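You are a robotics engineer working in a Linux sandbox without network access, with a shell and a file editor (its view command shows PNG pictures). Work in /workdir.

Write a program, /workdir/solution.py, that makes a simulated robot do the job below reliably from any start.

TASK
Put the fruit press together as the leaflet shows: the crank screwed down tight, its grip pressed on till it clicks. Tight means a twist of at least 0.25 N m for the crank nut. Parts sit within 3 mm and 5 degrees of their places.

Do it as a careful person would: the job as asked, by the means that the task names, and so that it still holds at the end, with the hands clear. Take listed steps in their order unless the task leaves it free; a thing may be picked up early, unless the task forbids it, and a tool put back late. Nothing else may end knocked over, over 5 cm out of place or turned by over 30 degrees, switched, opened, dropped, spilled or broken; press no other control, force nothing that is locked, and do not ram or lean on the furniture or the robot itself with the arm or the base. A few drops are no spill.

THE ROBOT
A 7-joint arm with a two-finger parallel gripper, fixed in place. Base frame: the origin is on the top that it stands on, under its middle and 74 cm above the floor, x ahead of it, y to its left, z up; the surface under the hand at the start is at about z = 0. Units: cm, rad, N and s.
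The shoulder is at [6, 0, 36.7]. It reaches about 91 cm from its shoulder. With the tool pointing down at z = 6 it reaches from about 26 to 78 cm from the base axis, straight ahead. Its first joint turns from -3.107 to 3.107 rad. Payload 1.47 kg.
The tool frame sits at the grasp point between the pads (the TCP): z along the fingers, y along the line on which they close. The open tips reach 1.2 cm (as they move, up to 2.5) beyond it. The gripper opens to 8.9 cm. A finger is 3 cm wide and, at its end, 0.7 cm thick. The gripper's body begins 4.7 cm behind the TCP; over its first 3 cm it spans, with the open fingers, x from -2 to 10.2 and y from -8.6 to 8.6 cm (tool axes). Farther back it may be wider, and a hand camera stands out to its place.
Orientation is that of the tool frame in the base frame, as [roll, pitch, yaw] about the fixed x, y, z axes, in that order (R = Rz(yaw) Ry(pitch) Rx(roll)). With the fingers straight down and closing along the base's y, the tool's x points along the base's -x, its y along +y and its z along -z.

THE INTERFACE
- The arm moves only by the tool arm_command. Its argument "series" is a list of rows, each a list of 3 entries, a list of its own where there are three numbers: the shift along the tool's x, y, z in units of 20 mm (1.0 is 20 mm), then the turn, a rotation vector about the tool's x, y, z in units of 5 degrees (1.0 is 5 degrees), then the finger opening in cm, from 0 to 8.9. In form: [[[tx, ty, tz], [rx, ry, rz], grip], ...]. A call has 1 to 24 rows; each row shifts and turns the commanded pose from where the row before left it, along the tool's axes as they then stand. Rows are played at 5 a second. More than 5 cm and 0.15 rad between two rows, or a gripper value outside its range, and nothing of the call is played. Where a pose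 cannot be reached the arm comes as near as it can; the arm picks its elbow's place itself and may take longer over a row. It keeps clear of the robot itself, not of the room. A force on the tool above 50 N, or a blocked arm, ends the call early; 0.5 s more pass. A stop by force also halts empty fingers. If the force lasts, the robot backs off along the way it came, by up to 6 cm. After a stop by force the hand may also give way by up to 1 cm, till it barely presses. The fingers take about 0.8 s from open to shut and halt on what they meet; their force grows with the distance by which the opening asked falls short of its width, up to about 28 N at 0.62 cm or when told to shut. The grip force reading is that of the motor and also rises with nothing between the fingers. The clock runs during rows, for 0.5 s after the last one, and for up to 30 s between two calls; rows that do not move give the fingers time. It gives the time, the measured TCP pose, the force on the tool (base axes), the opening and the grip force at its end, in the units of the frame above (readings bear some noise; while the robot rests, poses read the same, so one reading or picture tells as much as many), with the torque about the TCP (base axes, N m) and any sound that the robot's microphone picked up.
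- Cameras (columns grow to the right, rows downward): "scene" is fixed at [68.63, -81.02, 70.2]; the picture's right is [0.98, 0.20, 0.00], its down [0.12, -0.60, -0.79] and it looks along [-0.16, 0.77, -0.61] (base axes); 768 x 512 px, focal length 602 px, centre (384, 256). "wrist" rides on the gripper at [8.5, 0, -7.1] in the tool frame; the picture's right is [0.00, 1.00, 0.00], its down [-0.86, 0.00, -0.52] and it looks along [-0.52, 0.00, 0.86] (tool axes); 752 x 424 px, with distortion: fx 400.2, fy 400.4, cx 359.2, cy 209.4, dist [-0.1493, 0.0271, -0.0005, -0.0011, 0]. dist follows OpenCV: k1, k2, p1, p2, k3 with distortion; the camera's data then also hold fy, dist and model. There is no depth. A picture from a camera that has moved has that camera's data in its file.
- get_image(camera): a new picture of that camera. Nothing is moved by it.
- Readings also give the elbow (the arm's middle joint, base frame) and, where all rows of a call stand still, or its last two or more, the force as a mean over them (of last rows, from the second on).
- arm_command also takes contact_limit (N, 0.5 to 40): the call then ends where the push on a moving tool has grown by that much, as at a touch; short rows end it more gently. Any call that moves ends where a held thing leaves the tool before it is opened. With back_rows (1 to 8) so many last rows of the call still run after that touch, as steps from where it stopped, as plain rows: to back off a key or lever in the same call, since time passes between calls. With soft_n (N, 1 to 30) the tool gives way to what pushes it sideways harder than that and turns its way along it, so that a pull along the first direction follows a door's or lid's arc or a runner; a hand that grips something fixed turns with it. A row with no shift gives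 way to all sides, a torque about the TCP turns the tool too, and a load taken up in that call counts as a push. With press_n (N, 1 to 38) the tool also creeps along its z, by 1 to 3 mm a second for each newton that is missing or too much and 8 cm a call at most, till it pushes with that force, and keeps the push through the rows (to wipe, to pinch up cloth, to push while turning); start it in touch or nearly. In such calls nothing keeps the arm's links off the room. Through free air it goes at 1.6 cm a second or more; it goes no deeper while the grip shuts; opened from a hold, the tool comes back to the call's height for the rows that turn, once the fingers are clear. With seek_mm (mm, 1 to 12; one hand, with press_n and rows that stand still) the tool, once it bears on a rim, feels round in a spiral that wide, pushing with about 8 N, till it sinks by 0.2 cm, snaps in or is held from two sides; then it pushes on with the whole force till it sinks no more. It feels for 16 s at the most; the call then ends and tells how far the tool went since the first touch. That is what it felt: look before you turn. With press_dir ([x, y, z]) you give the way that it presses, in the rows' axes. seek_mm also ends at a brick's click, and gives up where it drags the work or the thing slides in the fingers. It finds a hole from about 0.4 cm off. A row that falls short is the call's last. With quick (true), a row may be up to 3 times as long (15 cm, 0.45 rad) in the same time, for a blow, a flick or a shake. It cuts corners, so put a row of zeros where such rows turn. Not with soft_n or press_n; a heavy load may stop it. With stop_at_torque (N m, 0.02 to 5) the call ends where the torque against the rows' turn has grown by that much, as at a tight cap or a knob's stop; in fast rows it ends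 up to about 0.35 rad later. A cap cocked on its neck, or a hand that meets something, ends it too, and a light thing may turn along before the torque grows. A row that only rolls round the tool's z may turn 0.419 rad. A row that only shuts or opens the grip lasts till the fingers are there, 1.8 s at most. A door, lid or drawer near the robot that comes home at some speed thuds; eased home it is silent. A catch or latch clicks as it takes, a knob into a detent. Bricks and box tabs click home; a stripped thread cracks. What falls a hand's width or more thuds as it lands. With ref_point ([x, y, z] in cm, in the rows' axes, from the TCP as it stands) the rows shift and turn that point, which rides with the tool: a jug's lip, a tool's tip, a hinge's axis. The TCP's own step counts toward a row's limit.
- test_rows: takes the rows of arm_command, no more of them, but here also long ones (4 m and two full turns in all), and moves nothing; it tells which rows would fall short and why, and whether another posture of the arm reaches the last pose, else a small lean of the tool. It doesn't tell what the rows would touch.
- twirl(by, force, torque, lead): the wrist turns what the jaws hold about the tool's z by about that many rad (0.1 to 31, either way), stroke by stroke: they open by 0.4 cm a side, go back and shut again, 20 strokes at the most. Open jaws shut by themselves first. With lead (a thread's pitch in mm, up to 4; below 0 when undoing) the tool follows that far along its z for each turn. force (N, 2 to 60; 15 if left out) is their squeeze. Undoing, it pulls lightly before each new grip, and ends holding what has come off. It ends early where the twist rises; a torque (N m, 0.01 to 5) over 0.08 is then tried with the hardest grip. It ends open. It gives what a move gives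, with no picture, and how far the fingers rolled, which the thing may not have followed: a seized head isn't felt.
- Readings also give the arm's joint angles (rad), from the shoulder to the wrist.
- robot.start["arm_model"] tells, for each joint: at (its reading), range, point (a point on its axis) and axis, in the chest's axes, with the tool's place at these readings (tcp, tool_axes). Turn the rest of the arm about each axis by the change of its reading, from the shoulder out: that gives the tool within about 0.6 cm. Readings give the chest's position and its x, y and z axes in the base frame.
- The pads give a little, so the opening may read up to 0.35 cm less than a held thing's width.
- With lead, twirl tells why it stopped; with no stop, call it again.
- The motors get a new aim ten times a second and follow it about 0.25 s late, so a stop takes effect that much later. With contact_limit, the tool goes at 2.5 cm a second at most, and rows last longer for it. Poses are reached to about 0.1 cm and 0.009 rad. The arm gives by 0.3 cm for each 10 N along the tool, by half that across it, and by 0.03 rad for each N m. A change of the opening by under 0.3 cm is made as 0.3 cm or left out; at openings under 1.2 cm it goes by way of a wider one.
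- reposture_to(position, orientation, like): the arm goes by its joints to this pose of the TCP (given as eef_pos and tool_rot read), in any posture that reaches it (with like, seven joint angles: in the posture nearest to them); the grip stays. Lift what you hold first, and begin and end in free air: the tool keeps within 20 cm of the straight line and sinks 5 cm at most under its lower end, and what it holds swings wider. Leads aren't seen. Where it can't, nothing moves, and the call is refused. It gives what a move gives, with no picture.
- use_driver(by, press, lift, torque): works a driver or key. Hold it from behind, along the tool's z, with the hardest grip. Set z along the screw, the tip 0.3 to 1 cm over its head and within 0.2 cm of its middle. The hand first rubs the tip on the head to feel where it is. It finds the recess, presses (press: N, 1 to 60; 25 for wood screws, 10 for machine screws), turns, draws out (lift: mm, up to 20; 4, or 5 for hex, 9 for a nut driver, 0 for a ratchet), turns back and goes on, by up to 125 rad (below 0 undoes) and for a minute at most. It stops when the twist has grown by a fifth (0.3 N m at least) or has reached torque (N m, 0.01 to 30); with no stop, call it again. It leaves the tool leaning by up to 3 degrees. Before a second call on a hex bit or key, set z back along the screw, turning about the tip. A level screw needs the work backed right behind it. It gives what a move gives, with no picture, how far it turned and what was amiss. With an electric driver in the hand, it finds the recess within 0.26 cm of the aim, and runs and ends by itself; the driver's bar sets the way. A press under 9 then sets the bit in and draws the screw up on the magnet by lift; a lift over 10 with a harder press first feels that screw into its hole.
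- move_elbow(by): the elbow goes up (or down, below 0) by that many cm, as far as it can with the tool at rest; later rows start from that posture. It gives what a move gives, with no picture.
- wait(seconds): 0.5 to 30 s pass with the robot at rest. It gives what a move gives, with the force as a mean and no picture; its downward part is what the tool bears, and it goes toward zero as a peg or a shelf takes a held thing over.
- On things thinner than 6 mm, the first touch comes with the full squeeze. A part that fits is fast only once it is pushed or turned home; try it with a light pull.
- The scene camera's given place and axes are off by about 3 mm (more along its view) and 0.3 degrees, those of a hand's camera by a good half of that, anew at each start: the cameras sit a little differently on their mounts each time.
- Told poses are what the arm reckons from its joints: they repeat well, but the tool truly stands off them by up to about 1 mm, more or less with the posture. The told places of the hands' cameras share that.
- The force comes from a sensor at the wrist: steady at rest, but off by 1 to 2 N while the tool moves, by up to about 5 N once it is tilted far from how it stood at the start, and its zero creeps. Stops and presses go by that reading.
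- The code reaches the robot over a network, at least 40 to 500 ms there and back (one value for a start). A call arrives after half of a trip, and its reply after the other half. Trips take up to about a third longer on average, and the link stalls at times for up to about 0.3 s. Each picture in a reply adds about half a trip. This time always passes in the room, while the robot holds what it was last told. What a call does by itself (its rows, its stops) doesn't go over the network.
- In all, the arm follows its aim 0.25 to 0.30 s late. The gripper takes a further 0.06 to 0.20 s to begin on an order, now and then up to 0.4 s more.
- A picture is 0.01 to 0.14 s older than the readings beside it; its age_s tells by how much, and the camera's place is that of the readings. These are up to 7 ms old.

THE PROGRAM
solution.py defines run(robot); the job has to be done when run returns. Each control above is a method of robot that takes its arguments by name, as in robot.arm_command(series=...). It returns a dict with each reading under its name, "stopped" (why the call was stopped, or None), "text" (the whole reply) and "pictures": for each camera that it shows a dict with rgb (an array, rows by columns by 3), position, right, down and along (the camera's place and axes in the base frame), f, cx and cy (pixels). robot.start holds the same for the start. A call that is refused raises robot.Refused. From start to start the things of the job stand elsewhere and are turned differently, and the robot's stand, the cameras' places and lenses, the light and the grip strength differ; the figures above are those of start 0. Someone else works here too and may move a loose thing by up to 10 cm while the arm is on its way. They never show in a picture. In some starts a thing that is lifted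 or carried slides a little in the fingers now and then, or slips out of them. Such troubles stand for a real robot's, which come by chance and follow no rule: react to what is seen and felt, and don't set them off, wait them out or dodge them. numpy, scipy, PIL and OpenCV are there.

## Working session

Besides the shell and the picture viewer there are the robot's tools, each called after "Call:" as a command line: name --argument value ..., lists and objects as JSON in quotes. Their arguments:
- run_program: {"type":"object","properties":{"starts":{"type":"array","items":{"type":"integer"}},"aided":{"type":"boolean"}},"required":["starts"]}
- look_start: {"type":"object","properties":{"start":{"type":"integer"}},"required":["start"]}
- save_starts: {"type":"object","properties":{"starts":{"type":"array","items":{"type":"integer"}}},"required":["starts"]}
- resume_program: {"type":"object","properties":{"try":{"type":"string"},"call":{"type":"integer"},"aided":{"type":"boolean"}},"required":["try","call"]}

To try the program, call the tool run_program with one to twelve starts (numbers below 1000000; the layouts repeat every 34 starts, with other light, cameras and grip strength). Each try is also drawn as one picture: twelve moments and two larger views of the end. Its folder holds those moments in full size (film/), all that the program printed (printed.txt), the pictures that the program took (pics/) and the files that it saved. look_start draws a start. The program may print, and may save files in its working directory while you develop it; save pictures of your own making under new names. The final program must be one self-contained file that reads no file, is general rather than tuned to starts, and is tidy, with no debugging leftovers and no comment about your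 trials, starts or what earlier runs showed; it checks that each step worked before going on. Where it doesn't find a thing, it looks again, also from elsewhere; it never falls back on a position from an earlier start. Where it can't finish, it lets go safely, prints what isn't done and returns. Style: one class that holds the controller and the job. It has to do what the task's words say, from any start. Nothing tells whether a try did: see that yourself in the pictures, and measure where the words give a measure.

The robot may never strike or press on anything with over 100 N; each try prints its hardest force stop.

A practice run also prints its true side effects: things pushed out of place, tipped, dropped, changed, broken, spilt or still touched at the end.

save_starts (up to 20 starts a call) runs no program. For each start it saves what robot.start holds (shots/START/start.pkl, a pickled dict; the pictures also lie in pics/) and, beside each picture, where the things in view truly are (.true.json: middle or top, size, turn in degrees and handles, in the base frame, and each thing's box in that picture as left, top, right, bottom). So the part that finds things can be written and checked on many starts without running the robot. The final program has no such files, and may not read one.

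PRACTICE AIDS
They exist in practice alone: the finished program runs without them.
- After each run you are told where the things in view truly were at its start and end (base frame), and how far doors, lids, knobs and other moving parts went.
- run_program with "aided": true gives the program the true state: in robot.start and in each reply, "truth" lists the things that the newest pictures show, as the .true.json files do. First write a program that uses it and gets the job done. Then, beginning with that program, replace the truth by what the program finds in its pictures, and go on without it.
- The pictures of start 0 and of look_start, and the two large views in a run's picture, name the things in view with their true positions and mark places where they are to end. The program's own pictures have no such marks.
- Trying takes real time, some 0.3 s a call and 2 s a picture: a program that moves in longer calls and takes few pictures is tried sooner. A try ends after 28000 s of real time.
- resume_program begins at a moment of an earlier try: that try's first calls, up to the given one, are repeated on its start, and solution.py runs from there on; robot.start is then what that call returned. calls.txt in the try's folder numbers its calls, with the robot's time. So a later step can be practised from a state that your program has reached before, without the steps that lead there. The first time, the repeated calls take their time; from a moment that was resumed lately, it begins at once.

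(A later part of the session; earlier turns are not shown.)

```bash
cd /workdir; cat src/0*.py src/10_geometry.py src/20_arm.py src/30_shapes.py 2>/dev/null
```

```text
"""Puts the fruit press together: eight staves, ring, plunger, spacer, washer, crank nut and grip.

Every part is found by fitting its shape to pictures, is measured again in the fingers, is put on under
force control and is then looked at in its place. Lengths are in cm, poses are 4 x 4 matrices.
"""
from types import SimpleNamespace as Record

import cv2
import numpy as np
from scipy.optimize import least_squares
from scipy.spatial import ConvexHull
from scipy.spatial.transform import Rotation

# ---------------------------------------------------------------------------------------------- geometry

X, Y, Z = np.eye(3)
DEG = np.pi / 180


def norm(v):
    return np.sqrt((v * v).sum(-1))


def unit(v):
    v = np.asarray(v, float)
    return v / (norm(v)[..., None] + 1e-12)


def spin(angle, axis):
    """Rotations by an angle, or an array of angles, about the axis with the given index."""
    angle = np.asarray(angle, float)
    i, j = (axis + 1) % 3, (axis + 2) % 3
    rot = np.zeros(angle.shape + (3, 3))
    rot[..., axis, axis] = 1
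    rot[..., i, i] = rot[..., j, j] = np.cos(angle)
    rot[..., j, i] = np.sin(angle)
    rot[..., i, j] = -np.sin(angle)
    return rot


def from_vector(vector):
    return Rotation.from_rotvec(vector).as_matrix()


def to_vector(rot):
    return Rotation.from_matrix(rot).as_rotvec()


def swing(a, b):
    """The least rotation that takes direction a to direction b."""
    axis = np.cross(a, b)
    return from_vector(unit(axis) * np.arctan2(norm(axis), np.dot(a, b)))


def pose(place=(0, 0, 0), rot=np.eye(3)):
    place, rot = np.asarray(place, float), np.asarray(rot, float)
    out = np.zeros(np.broadcast_shapes(place.shape[:-1], rot.shape[:-2]) + (4, 4))
    out[..., :3, :3], out[..., :3, 3], out[..., 3, 3] = rot, place, 1
    return out


def turned(angle, axis=2):
    return pose(rot=spin(angle, axis))


def inverse(frame):
    rot = np.swapaxes(frame[..., :3, :3], -1, -2)
    return pose(-(rot @ frame[..., :3, 3:])[..., 0], rot)


def apply(frame, points):
    """Points (n, 3) as seen from outside a frame, or from outside each frame of a stack."""
    return points @ np.swapaxes(frame[..., :3, :3], -1, -2) + frame[..., None, :3, 3]


def shifted(frame, shift):
    out = np.array(frame)
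    out[..., :3, 3] += shift
    return out


def nudged(frame, step):
    """A frame shifted by step[:3] and turned about its origin by step[3:], both in the outer axes."""
    return pose(frame[..., :3, 3] + step[..., :3], from_vector(step[..., 3:]) @ frame[..., :3, :3])


def difference(frame, origin):
    """The step that nudges origin to frame."""
    return np.concatenate([frame[:3, 3] - origin[:3, 3], to_vector(frame[:3, :3] @ origin[:3, :3].T)])


def between(start, goal, step, turn):
    """Evenly spaced frames from after the start up to the goal."""
    way = difference(goal, start)
    count = int(max(norm(way[:3]) / step, norm(way[3:]) / turn)) + 1
    return [nudged(start, way * (k + 1) / count) for k in range(count)]


def angle_between(a, b):
    return float(np.arccos(np.clip(np.dot(unit(a), unit(b)), -1, 1)))


def ramp(values, zero, one):
    return np.clip((values - zero) / (one - zero), 0, 1)


def heading(angle):
    angle = np.asarray(angle, float)
    return np.stack([np.cos(angle), np.sin(angle), 0 * angle], -1)


def grid(*axes):
    return np.stack(np.meshgrid(*axes, indexing="ij"), -1).reshape(-1, len(axes)).astype(float)


def spaced(low, high, gap):
    return np.linspace(low, high, max(2, int(np.ceil((high - low) / gap - 1e-9)) + 1))


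# ------------------------------------------------------------------------------------------- arm and hand

SHOULDER = np.array([6.0, 0.0, 36.7])
UPPER_ARM = np.array([5.25, 0.0, 29.3])
FOREARM = np.array([-7.75, 0.0, 34.25])
WRIST = np.array([-7.6, 0.0, 9.7])
HAND_LENGTH = 14.98
JOINT_LOW = np.array([-3.054, -2.024, -3.054, -0.052, -3.054, -1.658, -3.054])
JOINT_HIGH = np.array([3.054, 2.059, 3.054, 3.159, 3.054, 3.106, 3.054])
JOINT_AXES = (2, 1, 2, 1, 2, 1, 2)
WIDE_OPEN = 8.9

# Balls that cover the links: the joint that carries each, its centre from that joint, and its radius.
LINK_BALLS = [(2, (0, 0, 12), 7.0), (2, (0, 0, 20), 6.5), (2, (5.25, 0, 29.3), 8.0),
              (3, (-7.75, 0, 4), 6.5), (3, (-7.75, 0, 12), 5.5), (3, (-7.75, 0, 19), 5.0),
              (4, (0, 0, -10), 5.0), (4, (0, -3, -5), 4.8), (4, (0, -3.5, 0), 4.8), (4, (0, 1, 0), 4.8),
              (5, (-4, 0, 0), 4.8), (5, (-7.6, 0, -2.5), 4.8), (5, (-7.6, 0, 2.5), 4.6), (5, (-7.6, 0, 7), 4.6)]
LINK_RADII = np.array([ball[2] for ball in LINK_BALLS])


def joint_frames(joints):
    """The axes of each link, the point on each joint's axis and the tool's pose, for one posture or many."""
    joints = np.asarray(joints, float)
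    rots = [spin(joints[..., 0], 2)]
    for k in range(1, 7):
        rots.append(rots[-1] @ spin(joints[..., k], JOINT_AXES[k]))
    shoulder = SHOULDER + 0 * joints[..., :3]
    elbow = shoulder + rots[2] @ UPPER_ARM
    wrist = elbow + rots[3] @ FOREARM
    flange = wrist + rots[5] @ WRIST
    tool = pose(flange + rots[6][..., 2] * HAND_LENGTH, rots[6] * [-1, -1, 1])
    return rots, [shoulder, shoulder, shoulder, elbow, wrist, wrist, flange], tool


def tool_pose(joints):
    return joint_frames(joints)[2]


def link_balls(joints):
    rots, places, _ = joint_frames(joints)
    return np.stack([places[k] + rots[k] @ np.array(centre, float) for k, centre, _ in LINK_BALLS], -2)


def joint_room(joints):
    return np.minimum(joints - JOINT_LOW, JOINT_HIGH - joints).min(-1)


def postures(tool, count=90):
    """All postures that reach a tool pose, for evenly spaced angles of the last joint."""
    last = np.linspace(JOINT_LOW[6], JOINT_HIGH[6], count)
    hand = tool[:3, :3] @ spin(-last - np.pi, 2)
    reach = tool[:3, 3] - tool[:3, 2] * HAND_LENGTH - hand @ WRIST - SHOULDER
    upper, fore = norm(UPPER_ARM), norm(FOREARM)
    cosine = (norm(reach) ** 2 - upper ** 2 - fore ** 2) / (2 * upper * fore)
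    keep = np.abs(cosine) < 0.9995
    last, hand, line = last[keep], hand[keep], unit(reach[keep])
    bend = np.arccos(cosine[keep]) + np.arctan2(UPPER_ARM[0], UPPER_ARM[2]) - np.arctan2(FOREARM[0], FOREARM[2])
    elbow = spin(bend, 1)
    chord = unit(UPPER_ARM + elbow @ FOREARM)
    local = np.stack([np.cross(Y, chord), Y + 0 * chord, chord], 1)
    slant = (local @ elbow[:, :, 2:])[..., 0]
    along = (hand[:, :, 1] * line).sum(1)
    across = hand[:, :, 1] - line * along[:, None]
    swivel = -slant[:, 2] * along / (slant[:, 0] * norm(across) + 1e-12)
    out = []
    for side in (1, -1):
        sine = side * np.sqrt(np.clip(1 - swivel ** 2, 0, 1))
        x = unit(across) * swivel[:, None] + np.cross(line, unit(across)) * sine[:, None]
        arm = np.stack([x, np.cross(line, x), line], 2) @ local
        rest = np.swapaxes(arm @ elbow, 1, 2) @ hand
        roll, pitch = np.arctan2(-rest[:, 0, 1], rest[:, 1, 1]), np.arctan2(-rest[:, 2, 0], rest[:, 2, 2])
        pitch = np.where(pitch < -2.4, pitch + 2 * np.pi, pitch)
        for s in (1, -1):
            out.append(np.stack([np.arctan2(s * arm[:, 1, 2], s * arm[:, 0, 2]),
                                 s * np.arccos(np.clip(arm[:, 2, 2], -1, 1)),
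                                 np.arctan2(s * arm[:, 2, 1], -s * arm[:, 2, 0]),
                                 bend, roll, pitch, last], 1)[np.abs(swivel) < 1])
    out = np.concatenate(out)
    return out[joint_room(out) > 0.1]


def unhandiness(tools):
    """A guess at how hard tool poses are for the arm: it likes the fingers down, or outward when far."""
    outward = (tools[..., :3, 3] - SHOULDER) * [1, 1, 0]
    lean = np.interp(norm(outward), (10, 25, 55, 80), (-0.3, 0, 0.1, 0.9))
    easiest = unit(outward) * np.sin(lean)[..., None] - Z * np.cos(lean)[..., None]
    inward = np.maximum(-(tools[..., :3, 2] * unit(outward)).sum(-1), 0)
    return (3 * (1 - (tools[..., :3, 2] * easiest).sum(-1)) + inward * ramp(norm(outward), 30, 60)
            + 0.3 * np.maximum(-(tools[..., :3, 0] * unit(outward)).sum(-1), 0) ** 2)


def follow(joints, goal):
    """The postures by which the arm takes the tool straight to a pose, or None if it can't."""
    start = tool_pose(joints)
    way = difference(goal, start)
    count = int(max(norm(way[:3]) / 2, norm(way[3:]) / 0.12)) + 1
    path = [np.array(joints, float)]
    for share in np.arange(1, count + 1) / count:
        aim, joints = nudged(start, way * share), path[-1]
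        for _ in range(12):
            rots, places, tool = joint_frames(joints)
            error = difference(aim, tool) * [1, 1, 1, 20, 20, 20]
            if norm(error) < 0.03:
                break
            axes = np.array([rot[:, k] for rot, k in zip(rots, JOINT_AXES)])
            jacobian = np.hstack([np.cross(axes, tool[:3, 3] - places), 20 * axes]).T
            joints = joints + jacobian.T @ np.linalg.solve(jacobian @ jacobian.T + 0.05 * np.eye(6), error)
        else:
            return None
        if joint_room(joints) < 0.03 or np.abs(joints - path[-1]).max() > 0.6:
            return None
        path.append(joints)


def awkwardness(joints):
    """A cost that favours a high elbow, an untwisted arm and joints far from their ends."""
    elbow = joint_frames(joints)[1][3]
    room = np.minimum(joints - JOINT_LOW, JOINT_HIGH - joints)
    return (0.4 * joints[..., 2] ** 2 + 0.12 * joints[..., 4] ** 2 + 0.03 * (66 - elbow[..., 2])
            + 8 * (np.maximum(0.55 - room, 0) ** 2).sum(-1) + 6 * np.maximum(0.75 - joints[..., 3], 0)
            + np.maximum(np.abs(joints[..., 0]) - 1.7, 0))


def tip_reach(opening):
    """How far the fingertips stand beyond the tool's centre; they swing on links."""
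    return np.sqrt(5.5 ** 2 - (opening / 2 - 0.9) ** 2) - 3.0


def balls(centres, radius):
    return np.column_stack([centres, np.broadcast_to(radius, len(centres))])


def both_sides(cloud):
    return np.vstack([cloud, cloud * np.array([1, -1, 1, 1])[:cloud.shape[1]]])


def finger_balls(opening, gap=0.5):
    half, tip = opening / 2, tip_reach(opening)
    pad = grid(spaced(-1.4, 1.4, gap), [half + 0.1, half + 0.58], spaced(tip - 3.9, tip - 0.1, gap))
    back = grid(spaced(-0.8, 0.8, gap), [half + 1.2], spaced(tip - 3.9, tip - 1.0, gap))
    return both_sides(balls(np.vstack([pad, back]), 0.1))


def body_balls(opening, gap=1.2):
    """Balls over the finger links, the gripper's body and the camera."""
    joint = np.array([0, opening / 2 + 1.15, tip_reach(opening) - 4.55])
    knuckle = [0, np.interp(opening, (0, 3.3, 6, 8.9), (4.5, 6.1, 7.3, 8.1)),
               np.interp(opening, (0, 3.3, 6, 8.9), (-4.4, -5.0, -5.8, -7.0))]
    outer = np.vstack([np.linspace(joint, joint + [0, 1.6, -1.75], 4), np.linspace(joint + [0, 1.6, -1.75], knuckle, 4),
                       np.linspace(knuckle, [0, 4, -8.5], 4)])
    inner = np.vstack([np.linspace(joint, [0, 2, -7], 5)[:3] + side * X for side in (-0.7, 0.7)])
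    shell = grid(spaced(-1, 1, gap / 2), spaced(-1, 1, gap / 4), spaced(-15, -5.6, gap))
    shell = shell[(np.abs(shell[:, :2]).max(1) > 0.99) | (shell[:, 2] > -5.7)]
    shell[:, 0] *= np.interp(shell[:, 2], (-15, -5.6), (2.8, 1.8))
    shell[:, 1] *= 4.0
    return np.vstack([both_sides(balls(np.vstack([outer, inner]), 0.75)), balls(shell, 0.9),
                      balls(grid([-4.8], [-0.9, 0.9], [-11.2, -10, -8.9]), 1.0),
                      balls(np.array([[9.3, -0.5, -8.4], [9.3, 0.5, -8.4]]), 1.8),
                      balls(np.linspace([4, 0, -11.8], [7.6, 0, -9.4], 4), 1.0), balls(grid([0], [-4.8, 4.8], [-16.4]), 1.3)])


def hand_balls(opening):
    return np.vstack([finger_balls(opening), body_balls(opening)])


def rough_hand_balls(opening):
    """A few large balls around the whole hand, for moves through free air."""
    half, tip = opening / 2, tip_reach(opening)
    fingers = balls(grid([-0.8, 0.8], [half + 0.5], tip - np.array([0.7, 2.3, 4.0])), 1.1)
    links = np.array([[0, half + 2.6, tip - 6.2, 1.5], [0, np.interp(opening, (0, 8.9), (4.3, 7.6)), tip - 7.7, 1.7]])
    body = balls(grid([0], [2.6], [-7.6, -10.5, -14]), np.array([3.4, 3.7, 4.0]))
    return np.vstack([both_sides(np.vstack([fingers, links, body])),
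                      [[-4, 0, -10, 2.8], [9.3, 0, -8.4, 2.2], [5.5, 0, -10.8, 2.0]]])


def finger_solids(opening):
    """Convex solids over the fingers and their links, for what they hide from the hand's camera."""
    half, tip = opening / 2, tip_reach(opening)
    pad = np.vstack([grid((-1.55, 1.55), (half, half + 0.8), (tip - 4.1, tip + 0.03)),
                     grid((-1, 1), [half + 1.45], (tip - 4.1, tip - 0.8))])
    link = grid((-1.5, 1.5), (half + 0.2, half + 3.5), (tip - 7.5, tip - 3.8))
    return [solid(corners * [1, side, 1]) for corners in (pad, link) for side in (1, -1)]


def block(xs, ys, zs):
    """An obstacle that is a box."""
    low, high = np.array([xs, ys, zs], float).T
    return Record(frame=pose((low + high) / 2), size=(high - low) / 2, bore=None)


def drum(radius, zs, bore=0.0, centre=(0, 0)):
    """An obstacle that is an upright cylinder or tube."""
    return Record(frame=pose((*centre, (zs[0] + zs[1]) / 2)), size=np.array([radius, radius, (zs[1] - zs[0]) / 2]),
                  bore=bore)


def placed(obstacles, frame):
    return [Record(frame=frame @ o.frame, size=o.size, bore=o.bore) for o in obstacles]


def swollen(obstacles, margin):
    return [Record(frame=o.frame, size=o.size + margin, bore=o.bore and o.bore - margin) for o in obstacles]


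def distances(points, obstacles, far=6.0):
    """The distance from each point to the nearest obstacle, up to far; it is below zero inside one."""
    flat = points.reshape(-1, 3)
    out = np.full(len(flat), far)
    low, high = flat.min(0) - far, flat.max(0) + far
    for o in obstacles:
        centre, extent = o.frame[:3, 3], np.abs(o.frame[:3, :3]) @ o.size
        if (centre - extent > high).any() or (centre + extent < low).any():
            continue
        x, y, z = np.abs(o.frame[:3, :3].T @ (flat - centre).T)
        if o.bore is None:
            a, b = x - o.size[0], y - o.size[1]
        else:
            radius = np.hypot(x, y)
            a, b = radius - o.size[0], (o.bore or -far) - radius
        c = z - o.size[2]
        outside = np.sqrt(np.maximum(a, 0) ** 2 + np.maximum(b, 0) ** 2 + np.maximum(c, 0) ** 2)
        out = np.minimum(out, outside + np.minimum(np.maximum(np.maximum(a, b), c), 0))
    return out.reshape(points.shape[:-1])


def clearance(cloud, frames, obstacles, far=6.0):
    """The least gap between a cloud of balls, carried by each of the frames, and the obstacles."""
    return (distances(apply(frames, cloud[:, :3]), obstacles, far + cloud[:, 3].max()) - cloud[:, 3]).min(-1)


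TABLE = [block((-200, 200), (-200, 200), (-50, 0))]
STAND = [block((-15, 13.4), (-13.4, 22), (6.8, 10)), drum(12.0, (0, 7)), drum(3.2, (10, 120), centre=(-11.5, 17)),
         drum(6.4, (10, 12), centre=SHOULDER[:2]), drum(5.4, (10, 42), centre=SHOULDER[:2])]


def arm_clearance(joints, cloud, obstacles):
    """The least gap between the arm and the obstacles, or between the arm and itself or its hand."""
    centres, tool = link_balls(joints), tool_pose(joints)
    outside = (distances(centres[..., 1:, :], obstacles, 14.0) - LINK_RADII[1:]).min(-1)
    hand = apply(tool, cloud[:, :3])
    ends = np.concatenate([hand, centres[..., 7:, :]], -2)
    upper = norm(ends[..., None, :] - centres[..., None, :2, :]) - LINK_RADII[:2]
    upper = (upper.min(-1) - np.concatenate([cloud[:, 3], LINK_RADII[7:]])).min(-1)
    top = (norm(ends - SHOULDER) - 8.0 - np.concatenate([cloud[:, 3], LINK_RADII[7:]])).min(-1)
    fore = ((norm(hand[..., None, :] - centres[..., None, 2:7, :]) - LINK_RADII[2:7]).min(-1) - cloud[:, 3]).min(-1)
    return np.minimum(np.minimum(outside, top), np.minimum(upper, fore + 1.0))


# ------------------------------------------------------------------------------------------------ shapes


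def lathe(profile, sides=40, centre=(0, 0, 0)):
    """Corners of a convex solid of revolution with the given (radius, height) profile."""
    ring = heading(np.arange(sides) * 2 * np.pi / sides)
    return np.concatenate([ring * r + Z * z for r, z in profile]) + centre


def bevelled_disc(radius, height, bevel):
    return lathe([(radius - bevel, 0), (radius, bevel), (radius, height - bevel), (radius - bevel, height)])


def bevelled_box(sides, bevel):
    return np.vstack([grid(*(np.array(sides) + np.outer(inward, (bevel, -bevel)))) for inward in 1 - np.eye(3)])


def solid(corners):
    """A convex solid: its corners, its planes and its edges (ends, both normals, whether it is a crease)."""
    hull = ConvexHull(corners)
    edges = []
    for i, (face, neighbours) in enumerate(zip(hull.simplices, hull.neighbors)):
        for k, j in enumerate(neighbours):
            n1, n2 = hull.equations[i, :3], hull.equations[j, :3]
            if j > i and n1 @ n2 < 1 - 1e-7:
                a, b = corners[np.delete(face, k)]
                edges.append((a, b, n1, n2, n1 @ n2 < 0.8))
    centre = (corners.min(0) + corners.max(0)) / 2
    return Record(corners=corners, planes=np.unique(hull.equations.round(6), axis=0), edges=edges,
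                  centre=centre, radius=norm(corners - centre).max())


def outline(corners, normal):
    """Edges of a closed line on a face; they are seen whenever that face is."""
    return [(a, b, normal, normal, True) for a, b in zip(corners, np.roll(corners, -1, 0))]


def circle(radius, height, normal=Z, sides=24):
    return outline(lathe([(radius, height)], sides), normal)


def rectangle(frame, length, width, normal=Z):
    corners = np.array([[-1, -1, 0], [1, -1, 0], [1, 1, 0], [-1, 1, 0]]) * [length / 2, width / 2, 0]
    return outline(apply(frame, corners), normal)


def shape(bodies, lines=(), gap=0.3):
    """Sample points on the edges of a union of convex solids, and on further lines."""
    solids = [solid(corners) for corners in bodies]
    rows = []
    for owner, edges in [(s, s.edges) for s in solids] + [(None, lines)]:
        others = [s for s in solids if owner is not None and s is not owner]
        for a, b, n1, n2, crease in edges:
            count = max(1, int(round(norm(b - a) / gap)))
            for point in a + (b - a) * (np.arange(count)[:, None] + 0.5) / count:
                if all((s.planes[:, :3] @ point + s.planes[:, 3]).max() > 0.02 for s in others):
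                    rows.append(np.concatenate([point, unit(b - a), n1, n2, [crease, norm(b - a) / count]]))
    rows = np.array(rows)
    return Record(solids=solids, points=rows[:, :3], tangents=rows[:, 3:6], n1=rows[:, 6:9], n2=rows[:, 9:12],
                  crease=rows[:, 12] > 0, length=rows[:, 13])


def joined(pieces):
    """One shape from several; each comes with the solids that hide things and with its frame."""
    turn = {name: np.vstack([getattr(model, name) @ frame[:3, :3].T for model, _, frame in pieces])
            for name in ("tangents", "n1", "n2")}
    keep = {name: np.concatenate([getattr(model, name) for model, _, _ in pieces]) for name in ("crease", "length")}
    return Record(points=np.vstack([apply(frame, model.points) for model, _, frame in pieces]), **turn, **keep,
                  solids=[solid(apply(frame, body.corners)) for _, solids, frame in pieces for body in solids])


def spread_out(points, count):
    """The indices of some points that lie as far from each other as they can."""
    chosen, gaps = [], norm(points - points.mean(0))
    for k in range(min(count, len(points))):
        chosen.append(gaps.argmax())
        reach = norm(points - points[chosen[-1]])
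        gaps = np.minimum(gaps, reach) if k else reach
    return np.array(chosen)
```

```bash
cd /workdir; cat src/33_fixtures.py src/35_parts.py src/40_vision.py
```

```text
# ---------------------------------------------------------------------------------------- the workplace
# The board's frame has its origin on the table under the spindle, x along the board and y away from the spout.

BOARD_TOP, RACK_TOP, PAN_FLOOR, SLOT_TOP, SPINDLE_TOP = 1.4, 3.18, 4.8, 6.42, 20.8
RING_SEAT, SPACER_SEAT, WASHER_SEAT, NUT_SEAT = 13.92, 16.0, 19.0, 19.8
SLOT_RADIUS = 5.48
RACK_ROWS = (4.0, 13.48)


def slot_lines(length, width, height):
    """The edges of a band with eight slots."""
    centres = [turned(k * np.pi / 4) @ pose((0, SLOT_RADIUS, height)) for k in range(8)]
    return sum((rectangle(centre, length, width) for centre in centres), circle(4.54, height, sides=48))


RACK_BOXES = [((-38.58, -15.18), (y - 1.48, y + 1.48), (BOARD_TOP, RACK_TOP)) for y in RACK_ROWS]
RACK_SLOTS = pose(grid(-26.88 + 6.17 * (np.arange(4) - 1.5), RACK_ROWS, [RACK_TOP]))
PAN_SLOTS = turned((np.arange(8) - 2) * np.pi / 4) @ pose((0, SLOT_RADIUS, SLOT_TOP))
REST_BOX = ((23.5, 24.7), (9.1, 12.1), (BOARD_TOP, 2.85))
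BOARD_BOX = ((-42, 42), (-13.5, 18.5), (0, BOARD_TOP))
BOARD = shape([grid(*sides) for sides in [BOARD_BOX, REST_BOX] + RACK_BOXES], gap=0.6)
PAN = shape([lathe([(0.6, 5), (0.6, SPINDLE_TOP - 0.35), (0.5, SPINDLE_TOP)])],
            slot_lines(2.48, 1.08, SLOT_TOP) + circle(6.87, SLOT_TOP, sides=48)
            + circle(9.15, SLOT_TOP + 0.16, sides=96) + circle(9.75, SLOT_TOP + 0.16, sides=96), gap=0.37)
PAN_SOLIDS = [solid(lathe([(8.5, 2.8), (9.7, 4.0), (9.7, SLOT_TOP - 0.05)], 24)), solid(lathe([(0.6, 5), (0.6, 20.7)], 12))]
BOARD_BULK = [block(*BOARD_BOX)] + [block(*(np.array(sides) + np.outer((0.12, 0.12, 0), (-1, 1))))
                                    for sides in [REST_BOX] + RACK_BOXES]
PAN_BULK = [drum(9.8, (BOARD_TOP, 6.65), 9.1), drum(6.87, (BOARD_TOP, SLOT_TOP), 4.54), drum(9.8, (BOARD_TOP, PAN_FLOOR)),
            drum(0.6, (4, SPINDLE_TOP)), block((-0.8, 0.8), (-12.6, -9), (BOARD_TOP, 5))]
SURROUNDINGS = [block((-150, 150), (39, 60), (0, 28)), block((-150, -62), (12, 60), (0, 75)),
                block((62, 150), (12, 60), (0, 75)), block((-150, -84), (-150, 60), (0, 120))]

# The leaflet's frame has its origin in the middle of its lower edge; it leans back on a prop.
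LEAFLET_LEAN = 26.2 * DEG
LEAFLET_SHEET = turned(-LEAFLET_LEAN, 0)
LEAFLET = shape([], rectangle(LEAFLET_SHEET @ pose((0, 0, 14.75), spin(np.pi / 2, 0)), 42, 29.5, -LEAFLET_SHEET[:3, 1]), 0.8)
LEAFLET_SOLIDS = [solid(np.vstack([grid((-21, 21), (0, 19), [0]), grid((-21, 21), [13], [26.4])]))]
LEAFLET_BULK = (placed([block((-21.3, 21.3), (-0.2, 1), (0, 29.8))], LEAFLET_SHEET)
                + [block((-21.3, 21.3), (3, 20), (0, 6)), block((-21.3, 21.3), (7, 20), (0, 14)),
                   block((-21.3, 21.3), (11, 20), (0, 22))])
STAND_SOLIDS = [solid(grid((-15, 13.4), (-13.4, 22), (7, 10))), solid(lathe([(6, 10), (6, 42)], 12, (*SHOULDER[:2], 0)))]


# ------------------------------------------------------------------------------------------------- parts
# A stave has its origin in its middle, x along its width and z along its length. The other parts have theirs in
# the middle of the face that goes down on the press, with z up; the nut's x points to its pin.


def euler_grid(yaws, pitches, rolls):
    """Rotations about z, then the new x, then the new z, for all combinations of angles in degrees."""
    yaw, pitch, roll = (grid(yaws, pitches, rolls) * DEG).T
    return spin(yaw, 2) @ spin(pitch, 0) @ spin(roll, 2)


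def axis_grid(tilts, rolls=(0,)):
    """Rotations that tilt a round part by the given angles, in all directions."""
    rings = [euler_grid(np.arange(0, 360, 360 / max(1, round(24 * np.sin(tilt * DEG)))), [tilt], rolls) for tilt in tilts]
    return np.concatenate(rings)


PAD_CORNER, PAD_TIP, PAD_MIDDLE = (1.5, 0), (0, 0), (0, 1.5)


def pinch(point, pad, down, along, tilt, width, cost):
    """Two grasps, half a turn apart. The fingers point down, the hand leans along by the tilt (degrees), and
    the point lies between the pads at the given place on them (sideways, back from the tip)."""
    cosine, sine = np.cos(tilt * DEG), np.sin(tilt * DEG)
    approach, sideways = down * cosine - along * sine, down * sine + along * cosine
    place = point - pad[0] * sideways + (pad[1] - tip_reach(width)) * approach
    return [(pose(place, np.column_stack([x, np.cross(approach, x), approach])), width, cost) for x in (sideways, -sideways)]


def stave_grasps():
    """By the edges from over a face, by the faces from over an end, and by the faces from over an edge."""
    out = []
    for tilt, depth, at in grid((0, 15, 30, 40, 50), (1.1, 0.38, 0.12), (3.1, 1.6, 0, -1.5)):
        cost = np.interp(depth, (0.12, 0.38, 1.1), (1.5, 0.3, 0)) + 0.1 * (3 - at) + max(tilt - 30, 0) / 30
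        out += pinch(depth * Y + at * Z, PAD_CORNER, Y, Z, tilt, 3.3, cost)
    for tilt in (15, 30, 40, 50):
        out += pinch(0.38 * Y + 4.05 * Z, PAD_CORNER, Y, Z, tilt, 2.4, 2.5 + max(tilt - 30, 0) / 30)
    for side, tilt, depth in grid((1, -1), (0, 12, 20, 28, 36, 45, 55), (2.7, 2.0)):
        out += pinch((5.25 - depth) * Z, PAD_TIP, -Z, side * X, tilt, 1.0, tilt / 60 + (2.7 - depth))
    for tilt, depth, at in grid((0, 30, 45), (1.4, 0.6), (3.5, 1.5)):
        out += pinch(depth * X + at * Z, PAD_CORNER, X, Z, tilt, 1.0, 2.4 - depth)
    return out


def ring_grasps():
    """By the band. On the press the hand has to lean, so that its links pass the spindle."""
    out = []
    for angle, side, tilt, height in grid((0, np.pi / 8), (1, -1), (0, 14, 18), (0.12, 0.35)):
        along, sine = side * heading(angle + np.pi / 2), np.sin(tilt * DEG)
        out += pinch(5.58 * heading(angle) - 0.85 * sine * along + (height + 1.5 * sine) * Z, PAD_TIP, -Z, along, tilt,
                     2.58, tilt / 8 + 4 * height)
    return out


def ring_pieces():
    sector = np.vstack([radius * heading([-0.27, 0, 0.27]) + z * Z for radius in (4.8, 6.8) for z in (0.03, 1.17)])
    return [solid(corners) for corners in apply(around(12), sector)]


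def round_grasps(width, upright, lying=()):
    """Grasps across a round part: (height, place on the pad, tilt, cost) for one that stands, with tilts over
    90 degrees for one that is upside down, and (height, depth, tilt, cost) for one that lies."""
    out = []
    for height, pad, tilt, cost in upright:
        down, tilt = (-Z, tilt) if tilt < 90 else (Z, 180 - tilt)
        beyond = min(1.5, 0.2 / np.tan(max(tilt, 1) * DEG)) if pad == PAD_CORNER else 0
        out += pinch(height * Z + beyond * X, pad, down, X, tilt, width, cost)
    for height, depth, tilt, cost in lying:
        out += pinch(height * Z - depth * X, PAD_CORNER, -X, Z if tilt >= 0 else -Z, abs(tilt), width, cost)
    return out


def nut_grasps():
    """By the bar from either side, and by the hub from either end."""
    out = []
    for a, b, tilt, depth in grid((1, -1), (1, -1), (0, 12, 24, 36), (0.9, 0.5)):
        slant = (depth - 1.5 * np.sin(tilt * DEG)) * np.tan(tilt * DEG)
        out += pinch(np.array([3.62 - b * slant, a * (depth - 0.9 * np.sin(tilt * DEG)), 1.905]), PAD_TIP, a * Y, b * X, tilt,
                     1.05, tilt / 30 + 2 * (0.9 - depth))
    for b, tilt in grid((1, -1), (0, 20, 40)):
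        out += pinch((0.2 + 1.5 * np.sin(tilt * DEG)) * Z, PAD_TIP, -Z, b * X, tilt, 3.0, tilt / 30)
        out += pinch((2.3 - 1.5 * np.sin(tilt * DEG)) * Z, PAD_TIP, Z, b * X, tilt, 3.0, tilt / 30)
    return out


def around(count):
    return turned(np.arange(count) * 2 * np.pi / count)


def either_way_up(height):
    return np.concatenate([around(24), around(24) @ pose(height * Z, spin(np.pi, 0))])


def describe(colour, model, bulk, rests, grasps, likenesses, stances, count=1, screens=None):
    """A kind of part: its shape for pictures, its bulk for clearances, the ways it may lie, its grasps, the turns
    that leave it as it is, and the ways to set it down for a new grasp."""
    low, high = model.points.min(0), model.points.max(0)
    inside = grid(*[spaced(a, b, 0.2) for a, b in zip(low, high)])
    depth = -distances(inside, bulk)
    core = inside[depth > min(0.38, 0.7 * depth.max())]
    core = np.vstack([core[norm(core - core.mean(0)).argmin()], core[spread_out(core, 19)]])
    grasps = [(frame, width, cost) for frame, width, cost in grasps
              if clearance(np.vstack([body_balls(width), finger_balls(width + 0.8)]), frame, bulk) > 0.1]
    frames, widths, costs = map(np.array, zip(*grasps))
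    return Record(colour=colour, shape=model, bulk=bulk, rests=rests, grasps=frames, widths=widths, costs=costs,
                  likenesses=likenesses, stances=stances, count=count, screens=screens or model.solids, core=core,
                  middle=(low + high) / 2, skin=model.points[spread_out(model.points, 90)], reach=norm(high - low) / 2)


TENON, STAVE_BODY = 1.5, 7.5
PIN, PIN_TOP, GRIP_HEIGHT, PITCH = np.array([6.15, 0, 0]), 4.48, 4.2, 0.175
CRANK_BAR = ((-3.35, 7.12), (-0.63, 0.63), (1.38, 2.43))
GRIP_SEAT = pose(PIN + CRANK_BAR[2][1] * Z)
UPRIGHT = pose()
PARTS = {
    "ring": describe(
        "red", shape([lathe([(6.87, 0), (6.87, 1.2)], 64)], slot_lines(2.56, 1.16, 1.2), 0.37),
        [drum(6.87, (0, 1.2), 4.54)], axis_grid((0, 8, 16, 26), (0, 15, 30)), ring_grasps(), around(8), [UPRIGHT],
        screens=ring_pieces()),
    "plunger": describe(
        "oak", shape([lathe([(4.35, 0), (4.35, 1.2)], 48), lathe([(1.6, 1.1), (1.6, 11.2)])], circle(0.68, 11.2), 0.37),
        [drum(4.35, (0, 1.2)), drum(1.6, (0, 11.2))], axis_grid((0, 10, 20, 60, 75, 90, 105, 180)),
        round_grasps(3.2, [(h, PAD_MIDDLE, t, t / 90 + h - 9.3) for h in (9.3, 10.2) for t in (0, 20, 35, 50, 65)],
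                     [(9.3, 1.4, t, 1.5) for t in (20, 45)]), around(24), [UPRIGHT]),
    "spacer": describe(
        "brown", shape([bevelled_disc(2.38, 3, 0.1)], circle(0.68, 3) + circle(0.68, 0, -Z)),
        [drum(2.4, (0, 3))], axis_grid((0, 15, 30, 90)),
        round_grasps(4.8, [(h, PAD_CORNER, t, t / 60 + h / 2) for h in (0.4, 1.3) for t in (0, 15, 30, 45, 55)],
                     [(1.5, 1.7, t, 0.5) for t in (25, 45)]), either_way_up(3), [UPRIGHT]),
    "nut": describe(
        "iron", shape([lathe([(1.5, 0), (1.5, 2.52)]), bevelled_box(CRANK_BAR, 0.14), lathe([(0.36, 2.3), (0.36, PIN_TOP)], 24, PIN)],
                      circle(0.62, 2.52) + circle(0.62, 0, -Z), 0.25),
        [drum(1.5, (0, 2.52)), block(*CRANK_BAR), drum(0.36, (2.4, PIN_TOP), centre=PIN[:2])],
        np.concatenate([euler_grid(range(0, 360, 10), [90], (-20, -6, 8, 172, 186, 200)),
                        euler_grid(range(0, 360, 10), (0, 45, 135, 180), (0, 180))]),
        nut_grasps(), around(1), [pose(1.48 * Z, spin(side * np.pi / 2, 0) @ spin(-side * 0.1, 2)) for side in (1, -1)]),
    "washer": describe(
        "brass", shape([bevelled_disc(1.7, 0.8, 0.07)], circle(0.73, 0.8) + circle(0.73, 0, -Z), 0.2),
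        [drum(1.7, (0, 0.8), 0.68)], axis_grid((0, 20, 40, 65, 90)),
        round_grasps(3.4, [(h, PAD_CORNER, t, t / 30 + 3 * h) for h in (0.12, 0.3) for t in (0, 10, 20, 32, 45)],
                     [(0.4, 1.2, t, 0.5) for t in (25, 45)]), either_way_up(0.8), [UPRIGHT]),
    "grip": describe(
        "brown", shape([lathe([(0.89, 0), (0.89, 2.23)]), lathe([(0.89, 2.13), (1.3, 2.7), (1.28, 3.8), (1.05, 4.12), (0.75, GRIP_HEIGHT)])],
                       circle(0.4, 0, -Z), 0.2),
        [drum(0.89, (0, 2.7)), drum(1.3, (2.4, GRIP_HEIGHT))], axis_grid((0, 55, 81, 105, 180)),
        round_grasps(2.6, [(2.2, PAD_CORNER, t, 0.0) for t in (0, 15)] + [(4.0, PAD_CORNER, t, 0.5) for t in (120, 135, 150)],
                     [(3.25, 1.05, t, 0.3 + abs(t - 50) / 40) for t in (-20, 0, 20, 35, 50, 62)]),
        around(24), [UPRIGHT, pose(0.88 * Z, spin(81.5 * DEG, 0))]),
    "stave": describe(
        "oak", shape([grid((-1.65, 1.65), (-0.5, 0.5), (-3.75, 3.75)),
                      np.vstack([grid((-1.2, 1.2), (-0.5, 0.5), (-4.85, 4.85)), grid((-1, 1), (-0.3, 0.3), (-5.25, 5.25))])]),
        [block((-1.65, 1.65), (-0.5, 0.5), (-3.75, 3.75)), block((-1.2, 1.2), (-0.5, 0.5), (-5.25, 5.25))],
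        np.concatenate([euler_grid(range(0, 180, 10), (66, 78, 90, 102, 114), (-25, 0, 25)),
                        euler_grid(range(0, 180, 10), [90], (-55, 55, 90)), euler_grid(range(0, 180, 15), [0], [0]),
                        euler_grid(range(0, 360, 15), (25, 48), [0])]),
        stave_grasps(), np.array([UPRIGHT] + [turned(np.pi, axis) for axis in range(3)]),
        [pose(0.5 * Z, spin(np.pi / 2, 0))], 8),
}


def stave_seats(slots):
    """The frames of a stave that stands in any of the slots."""
    return (slots[:, None] @ pose(STAVE_BODY / 2 * Z) @ PARTS["stave"].likenesses).reshape(-1, 4, 4)


# ------------------------------------------------------------------------------------------------ pictures

TONES = np.array([[1 / 3, 1.4, 0], [1 / 3, -1.4, 1.4], [1 / 3, 0, -1.4]], np.float32)


def project(view, points):
    """Pixels and depths of points in a picture."""
    local = (points - view.frame[:3, 3]) @ view.frame[:3, :3]
    depth = local[..., 2]
    near = np.maximum(depth, 0.5)
    x, y = np.clip(local[..., 0] / near, -3, 3), np.clip(local[..., 1] / near, -3, 3)
    k1, k2, p1, p2, k3 = view.dist
    r2 = x * x + y * y
    radial = 1 + r2 * (k1 + r2 * (k2 + r2 * k3))
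    u = x * radial + 2 * p1 * x * y + p2 * (r2 + 2 * x * x)
    v = y * radial + p1 * (r2 + 2 * y * y) + 2 * p2 * x * y
    return np.stack([u * view.focal[0] + view.centre[0], v * view.focal[1] + view.centre[1]], -1), depth


def in_picture(view, pixels, depth, border=3):
    height, width = view.rgb.shape[:2]
    u, v = pixels[..., 0], pixels[..., 1]
    return (depth > 1) & (u > border) & (v > border) & (u < width - 1 - border) & (v < height - 1 - border)


def sample(image, pixels):
    """Bilinear values of an image at an array of pixels of any shape."""
    flat = pixels.reshape(-1, 2).astype(np.float32)
    count = len(flat)
    flat = np.concatenate([flat, np.zeros((-count % 1024 or 1024, 2), np.float32)]).reshape(-1, 1024, 2)
    values = cv2.remap(image, flat, None, cv2.INTER_LINEAR, borderMode=cv2.BORDER_REPLICATE)
    return values.reshape((-1,) + image.shape[2:])[:count].reshape(pixels.shape[:-1] + image.shape[2:])


def make_view(picture):
    """A picture with its camera. White is the colour of the board, screens are solids that hide things."""
    rot = Rotation.from_matrix(np.array([picture["right"], picture["down"], picture["along"]]).T).as_matrix()
    rgb = np.asarray(picture["rgb"])
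    light = cv2.GaussianBlur(rgb.astype(np.float32) / 255, (0, 0), 0.7)
    bright = light[light.min(2) > np.percentile(light.min(2), 80)]
    grain = np.median(norm((light[::4, 2:] - light[::4, :-2]) @ TONES)) / 2
    return Record(rgb=rgb, light=light, grain=grain, frame=pose(picture["position"], rot), white=np.median(bright, 0),
                  focal=np.array([picture["f"], picture.get("fy", picture["f"])]),
                  centre=np.array([picture["cx"], picture["cy"]]) - 0.5,
                  dist=np.asarray(picture.get("dist", np.zeros(5)), float), maps={}, screens=[])


def colour_mask(view, colour):
    """For each pixel, from 0 to 1, how well it matches a material."""
    if colour not in view.maps:
        logs = np.log(cv2.GaussianBlur(view.light, (0, 0), 0.8) / view.white + np.float32(0.015))
        red, yellow, level = logs[..., 0] - logs[..., 1], logs[..., 1] - logs[..., 2], logs.max(2)
        terms = {"red": lambda: [ramp(red, 0.2, 0.32), ramp(red - 2 * yellow, 0.1, 0.3)],
                 "oak": lambda: [ramp(yellow, 0.2, 0.27), ramp(red - 0.4 * yellow, -0.03, 0.03), ramp(red - yellow, 0.1, 0.02)],
                 "brass": lambda: [ramp(yellow, 0.2, 0.32), ramp(red - 0.45 * yellow, 0.03, -0.03)],
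                 "brown": lambda: [ramp(red, 0.14, 0.2), ramp(red - yellow, 0, 0.05), ramp(red - 2.5 * yellow, 0.22, 0.1),
                                   ramp(level, -0.2, -0.35)],
                 "iron": lambda: [ramp(level, -0.5, -0.75), ramp(red + yellow, 0.16, 0.08)]}
        view.maps[colour] = np.minimum.reduce(terms[colour]()).astype(np.float32)
    return view.maps[colour]


def look_up(view, image, points, outside=np.nan):
    """The values of an image where points of the room show in it."""
    pixels, depth = project(view, points)
    return np.where(in_picture(view, pixels, depth), sample(image, pixels), outside)


def hidden(points, eye, solids, frame):
    """Which points the solids, standing at frame, hide from the eye."""
    back = inverse(frame)
    points, eye = apply(back, points), apply(back, eye[None])[0]
    rays = eye - points
    reach = norm(rays)
    rays = rays / reach[:, None]
    out = np.zeros(len(points), bool)
    for body in solids:
        offset = body.centre - points
        along = np.clip((offset * rays).sum(1), 0, reach)
        near = np.flatnonzero(~out & (norm(offset - rays * along[:, None]) < body.radius))
        if len(near):
            gaps = points[near] @ body.planes[:, :3].T + body.planes[:, 3] + 0.015
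            rates = rays[near] @ body.planes[:, :3].T
            meets = -gaps / np.where(np.abs(rates) < 1e-9, 1e-9, rates)
            enter = np.where(rates <= -1e-9, meets, 0).max(1)
            leave = np.where(rates > -1e-9, meets, np.inf).min(1)
            out[near] = np.maximum(enter, 0) < np.minimum(leave, reach[near])
    return out


def visible_edges(model, frame, view, screens=()):
    """The edge points of a shape that a picture should show, with their pixels and normals."""
    eye = view.frame[:3, 3]
    sight = unit(apply(inverse(frame), eye[None]) - model.points)
    f1, f2 = (sight * model.n1).sum(1), (sight * model.n2).sum(1)
    contour = (f1 > 0) != (f2 > 0)
    index = np.flatnonzero(contour | (model.crease & (np.minimum(f1, f2) > 0.2)))
    points = apply(frame, model.points[index])
    pixels, depth = project(view, points)
    shown = ~hidden(points, eye, model.solids, frame)
    whole = model.length[index][shown].sum()
    shown &= in_picture(view, pixels, depth)
    for solids, place in list(view.screens) + list(screens):
        if shown.any():
            shown[shown] = ~hidden(points[shown], eye, solids, place)
    index, points, pixels, depth = index[shown], points[shown], pixels[shown], depth[shown]
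    along = project(view, points + 0.02 * model.tangents[index] @ frame[:3, :3].T)[0] - pixels
    normals = unit(along[:, ::-1] * [1, -1])
    outward = project(view, points + 0.02 * (model.n1 + model.n2)[index] @ frame[:3, :3].T)[0] - pixels
    normals *= np.where((normals * outward).sum(1) < 0, -1, 1)[:, None]
    return Record(index=index, points=points, pixels=pixels, normals=normals, contour=contour[index], depth=depth,
                  weight=np.minimum(norm(along) * 50 * model.length[index] / 4, 1.0),
                  share=model.length[index].sum() / max(whole, 1e-6))


def find_edges(view, edges, window, mask=None):
    """How far along its normal the picture's nearest clear edge lies from each point, and how clear it is."""
    steps = np.arange(-np.ceil(window) - 2, np.ceil(window) + 2.1)
    line = edges.pixels[:, None] + steps[:, None] * edges.normals[:, None]
    side = edges.normals[:, None, ::-1] * [1, -1]
    light = sum(sample(view.light, line + k * side) for k in (-1.2, 0, 1.2)) / 3
    slope = norm((light[:, 2:] - light[:, :-2]) @ TONES) / 2
    middle = slope[:, 1:-1]
    peak = (middle >= slope[:, :-2]) & (middle > slope[:, 2:])
    contrast = (middle - view.grain) / (light[:, 2:-2].mean(2) + 0.03)
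    clear = ramp(contrast, 0.006, 0.035) * peak
    merit = clear * (0.6 + 0.4 * ramp(contrast, 0, 0.15))
    if mask is not None:
        member = sample(mask, line)
        inner, outer = member[:, :-4], member[:, 4:]
        leaving = 0.3 + 0.3 * inner + 1.2 * np.maximum(inner - outer, 0) - 0.3 * np.maximum(outer - inner, 0)
        merit *= np.where(edges.contour[:, None], leaving, 0.3 + 0.7 * np.maximum(inner, outer))
    best = (merit * np.exp(-(steps[2:-2] / window) ** 2)).argmax(1)
    rows = np.arange(len(best))
    left, top, right = slope[rows, best], slope[rows, best + 1], slope[rows, best + 2]
    fine = np.clip(0.5 * (left - right) / np.minimum(left - 2 * top + right, -1e-9), -0.5, 0.5)
    return steps[2:-2][best] + fine, clear[rows, best]


def stiffness(shifts, turns, axes=np.eye(3)):
    """A prior's information matrix from its spreads (cm, rad) along and about the given axes."""
    out = np.zeros((6, 6))
    out[:3, :3] = axes @ np.diag(np.broadcast_to(shifts, 3) ** -2.0) @ axes.T
    out[3:, 3:] = axes @ np.diag(np.broadcast_to(turns, 3) ** -2.0) @ axes.T
    return out


def about(information, lever):
    """An information matrix for a point at a lever from a frame's origin, restated for the origin."""
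    carry = np.eye(6)
    carry[:3, 3:] = np.cross(np.eye(3), lever).T
    return carry.T @ information @ carry


def fit(model, frame, views, colour=None, windows=(8, 6, 4, 3, 2, 2, 1.5), prior=None, screens=()):
    """Moves a shape onto the edges in the pictures. A prior is a pose with its information matrix."""
    anchor, hold = prior or (frame, stiffness(3.0, 1.0))
    for window in windows:
        rows, offsets, weights = [np.zeros((0, 6))], [np.zeros(0)], [np.zeros(0)]
        for view in views:
            edges = visible_edges(model, frame, view, screens)
            if len(edges.index) < 4:
                continue
            offset, clear = find_edges(view, edges, window, colour and colour_mask(view, colour))
            moved = project(view, edges.points + 0.01 * np.eye(3)[:, None])[0] - edges.pixels
            gradient = (moved * edges.normals).sum(2).T * 100
            rows.append(np.hstack([gradient, np.cross(edges.points - frame[:3, 3], gradient)]))
            offsets.append(offset)
            weights.append(clear * edges.weight * np.where(edges.contour, 1, 0.6))
        rows, offsets, weights = np.concatenate(rows), np.concatenate(offsets), np.concatenate(weights)
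        step, away = np.zeros(6), difference(frame, anchor)
        damping = stiffness(0.1 * window, 0.04 * window)
        for scale in (window, 0.5 * window, 0.35 * window):
            robust = weights / (1 + ((offsets - rows @ step) / scale) ** 2) ** 2 / max(0.3 * window, 0.7) ** 2
            information = rows.T @ (rows * robust[:, None]) + hold
            step = np.linalg.solve(information + damping, rows.T @ (robust * offsets) - hold @ away)
        frame = nudged(frame, step)
    return frame


def support(model, frame, views, colour=None, screens=(), slack=1.5):
    """For each picture, the share of a shape's outline that is in sight, and the share of that which is there."""
    out = []
    for view in views:
        edges = visible_edges(model, frame, view, screens)
        if len(edges.index) < 4:
            out.append((0.0, 0.0))
            continue
        offset, clear = find_edges(view, edges, 2.0)
        found = np.minimum(2 * clear, 1) * np.clip(2 - np.abs(offset) / slack * 1.5, 0, 1)
        if colour:
            mask = colour_mask(view, colour)
            inner, outer = (sample(mask, edges.pixels + k * edges.normals) for k in (-2.5, 2.5))
            found *= np.clip(2 * np.where(edges.contour, inner, np.maximum(inner, outer)), 0, 1)
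        weight = edges.weight * np.where(edges.contour, 1, 0.2)
        out.append((edges.share, (found * weight).sum() / (weight.sum() + 1e-9)))
    return np.array(out).reshape(-1, 2)
```

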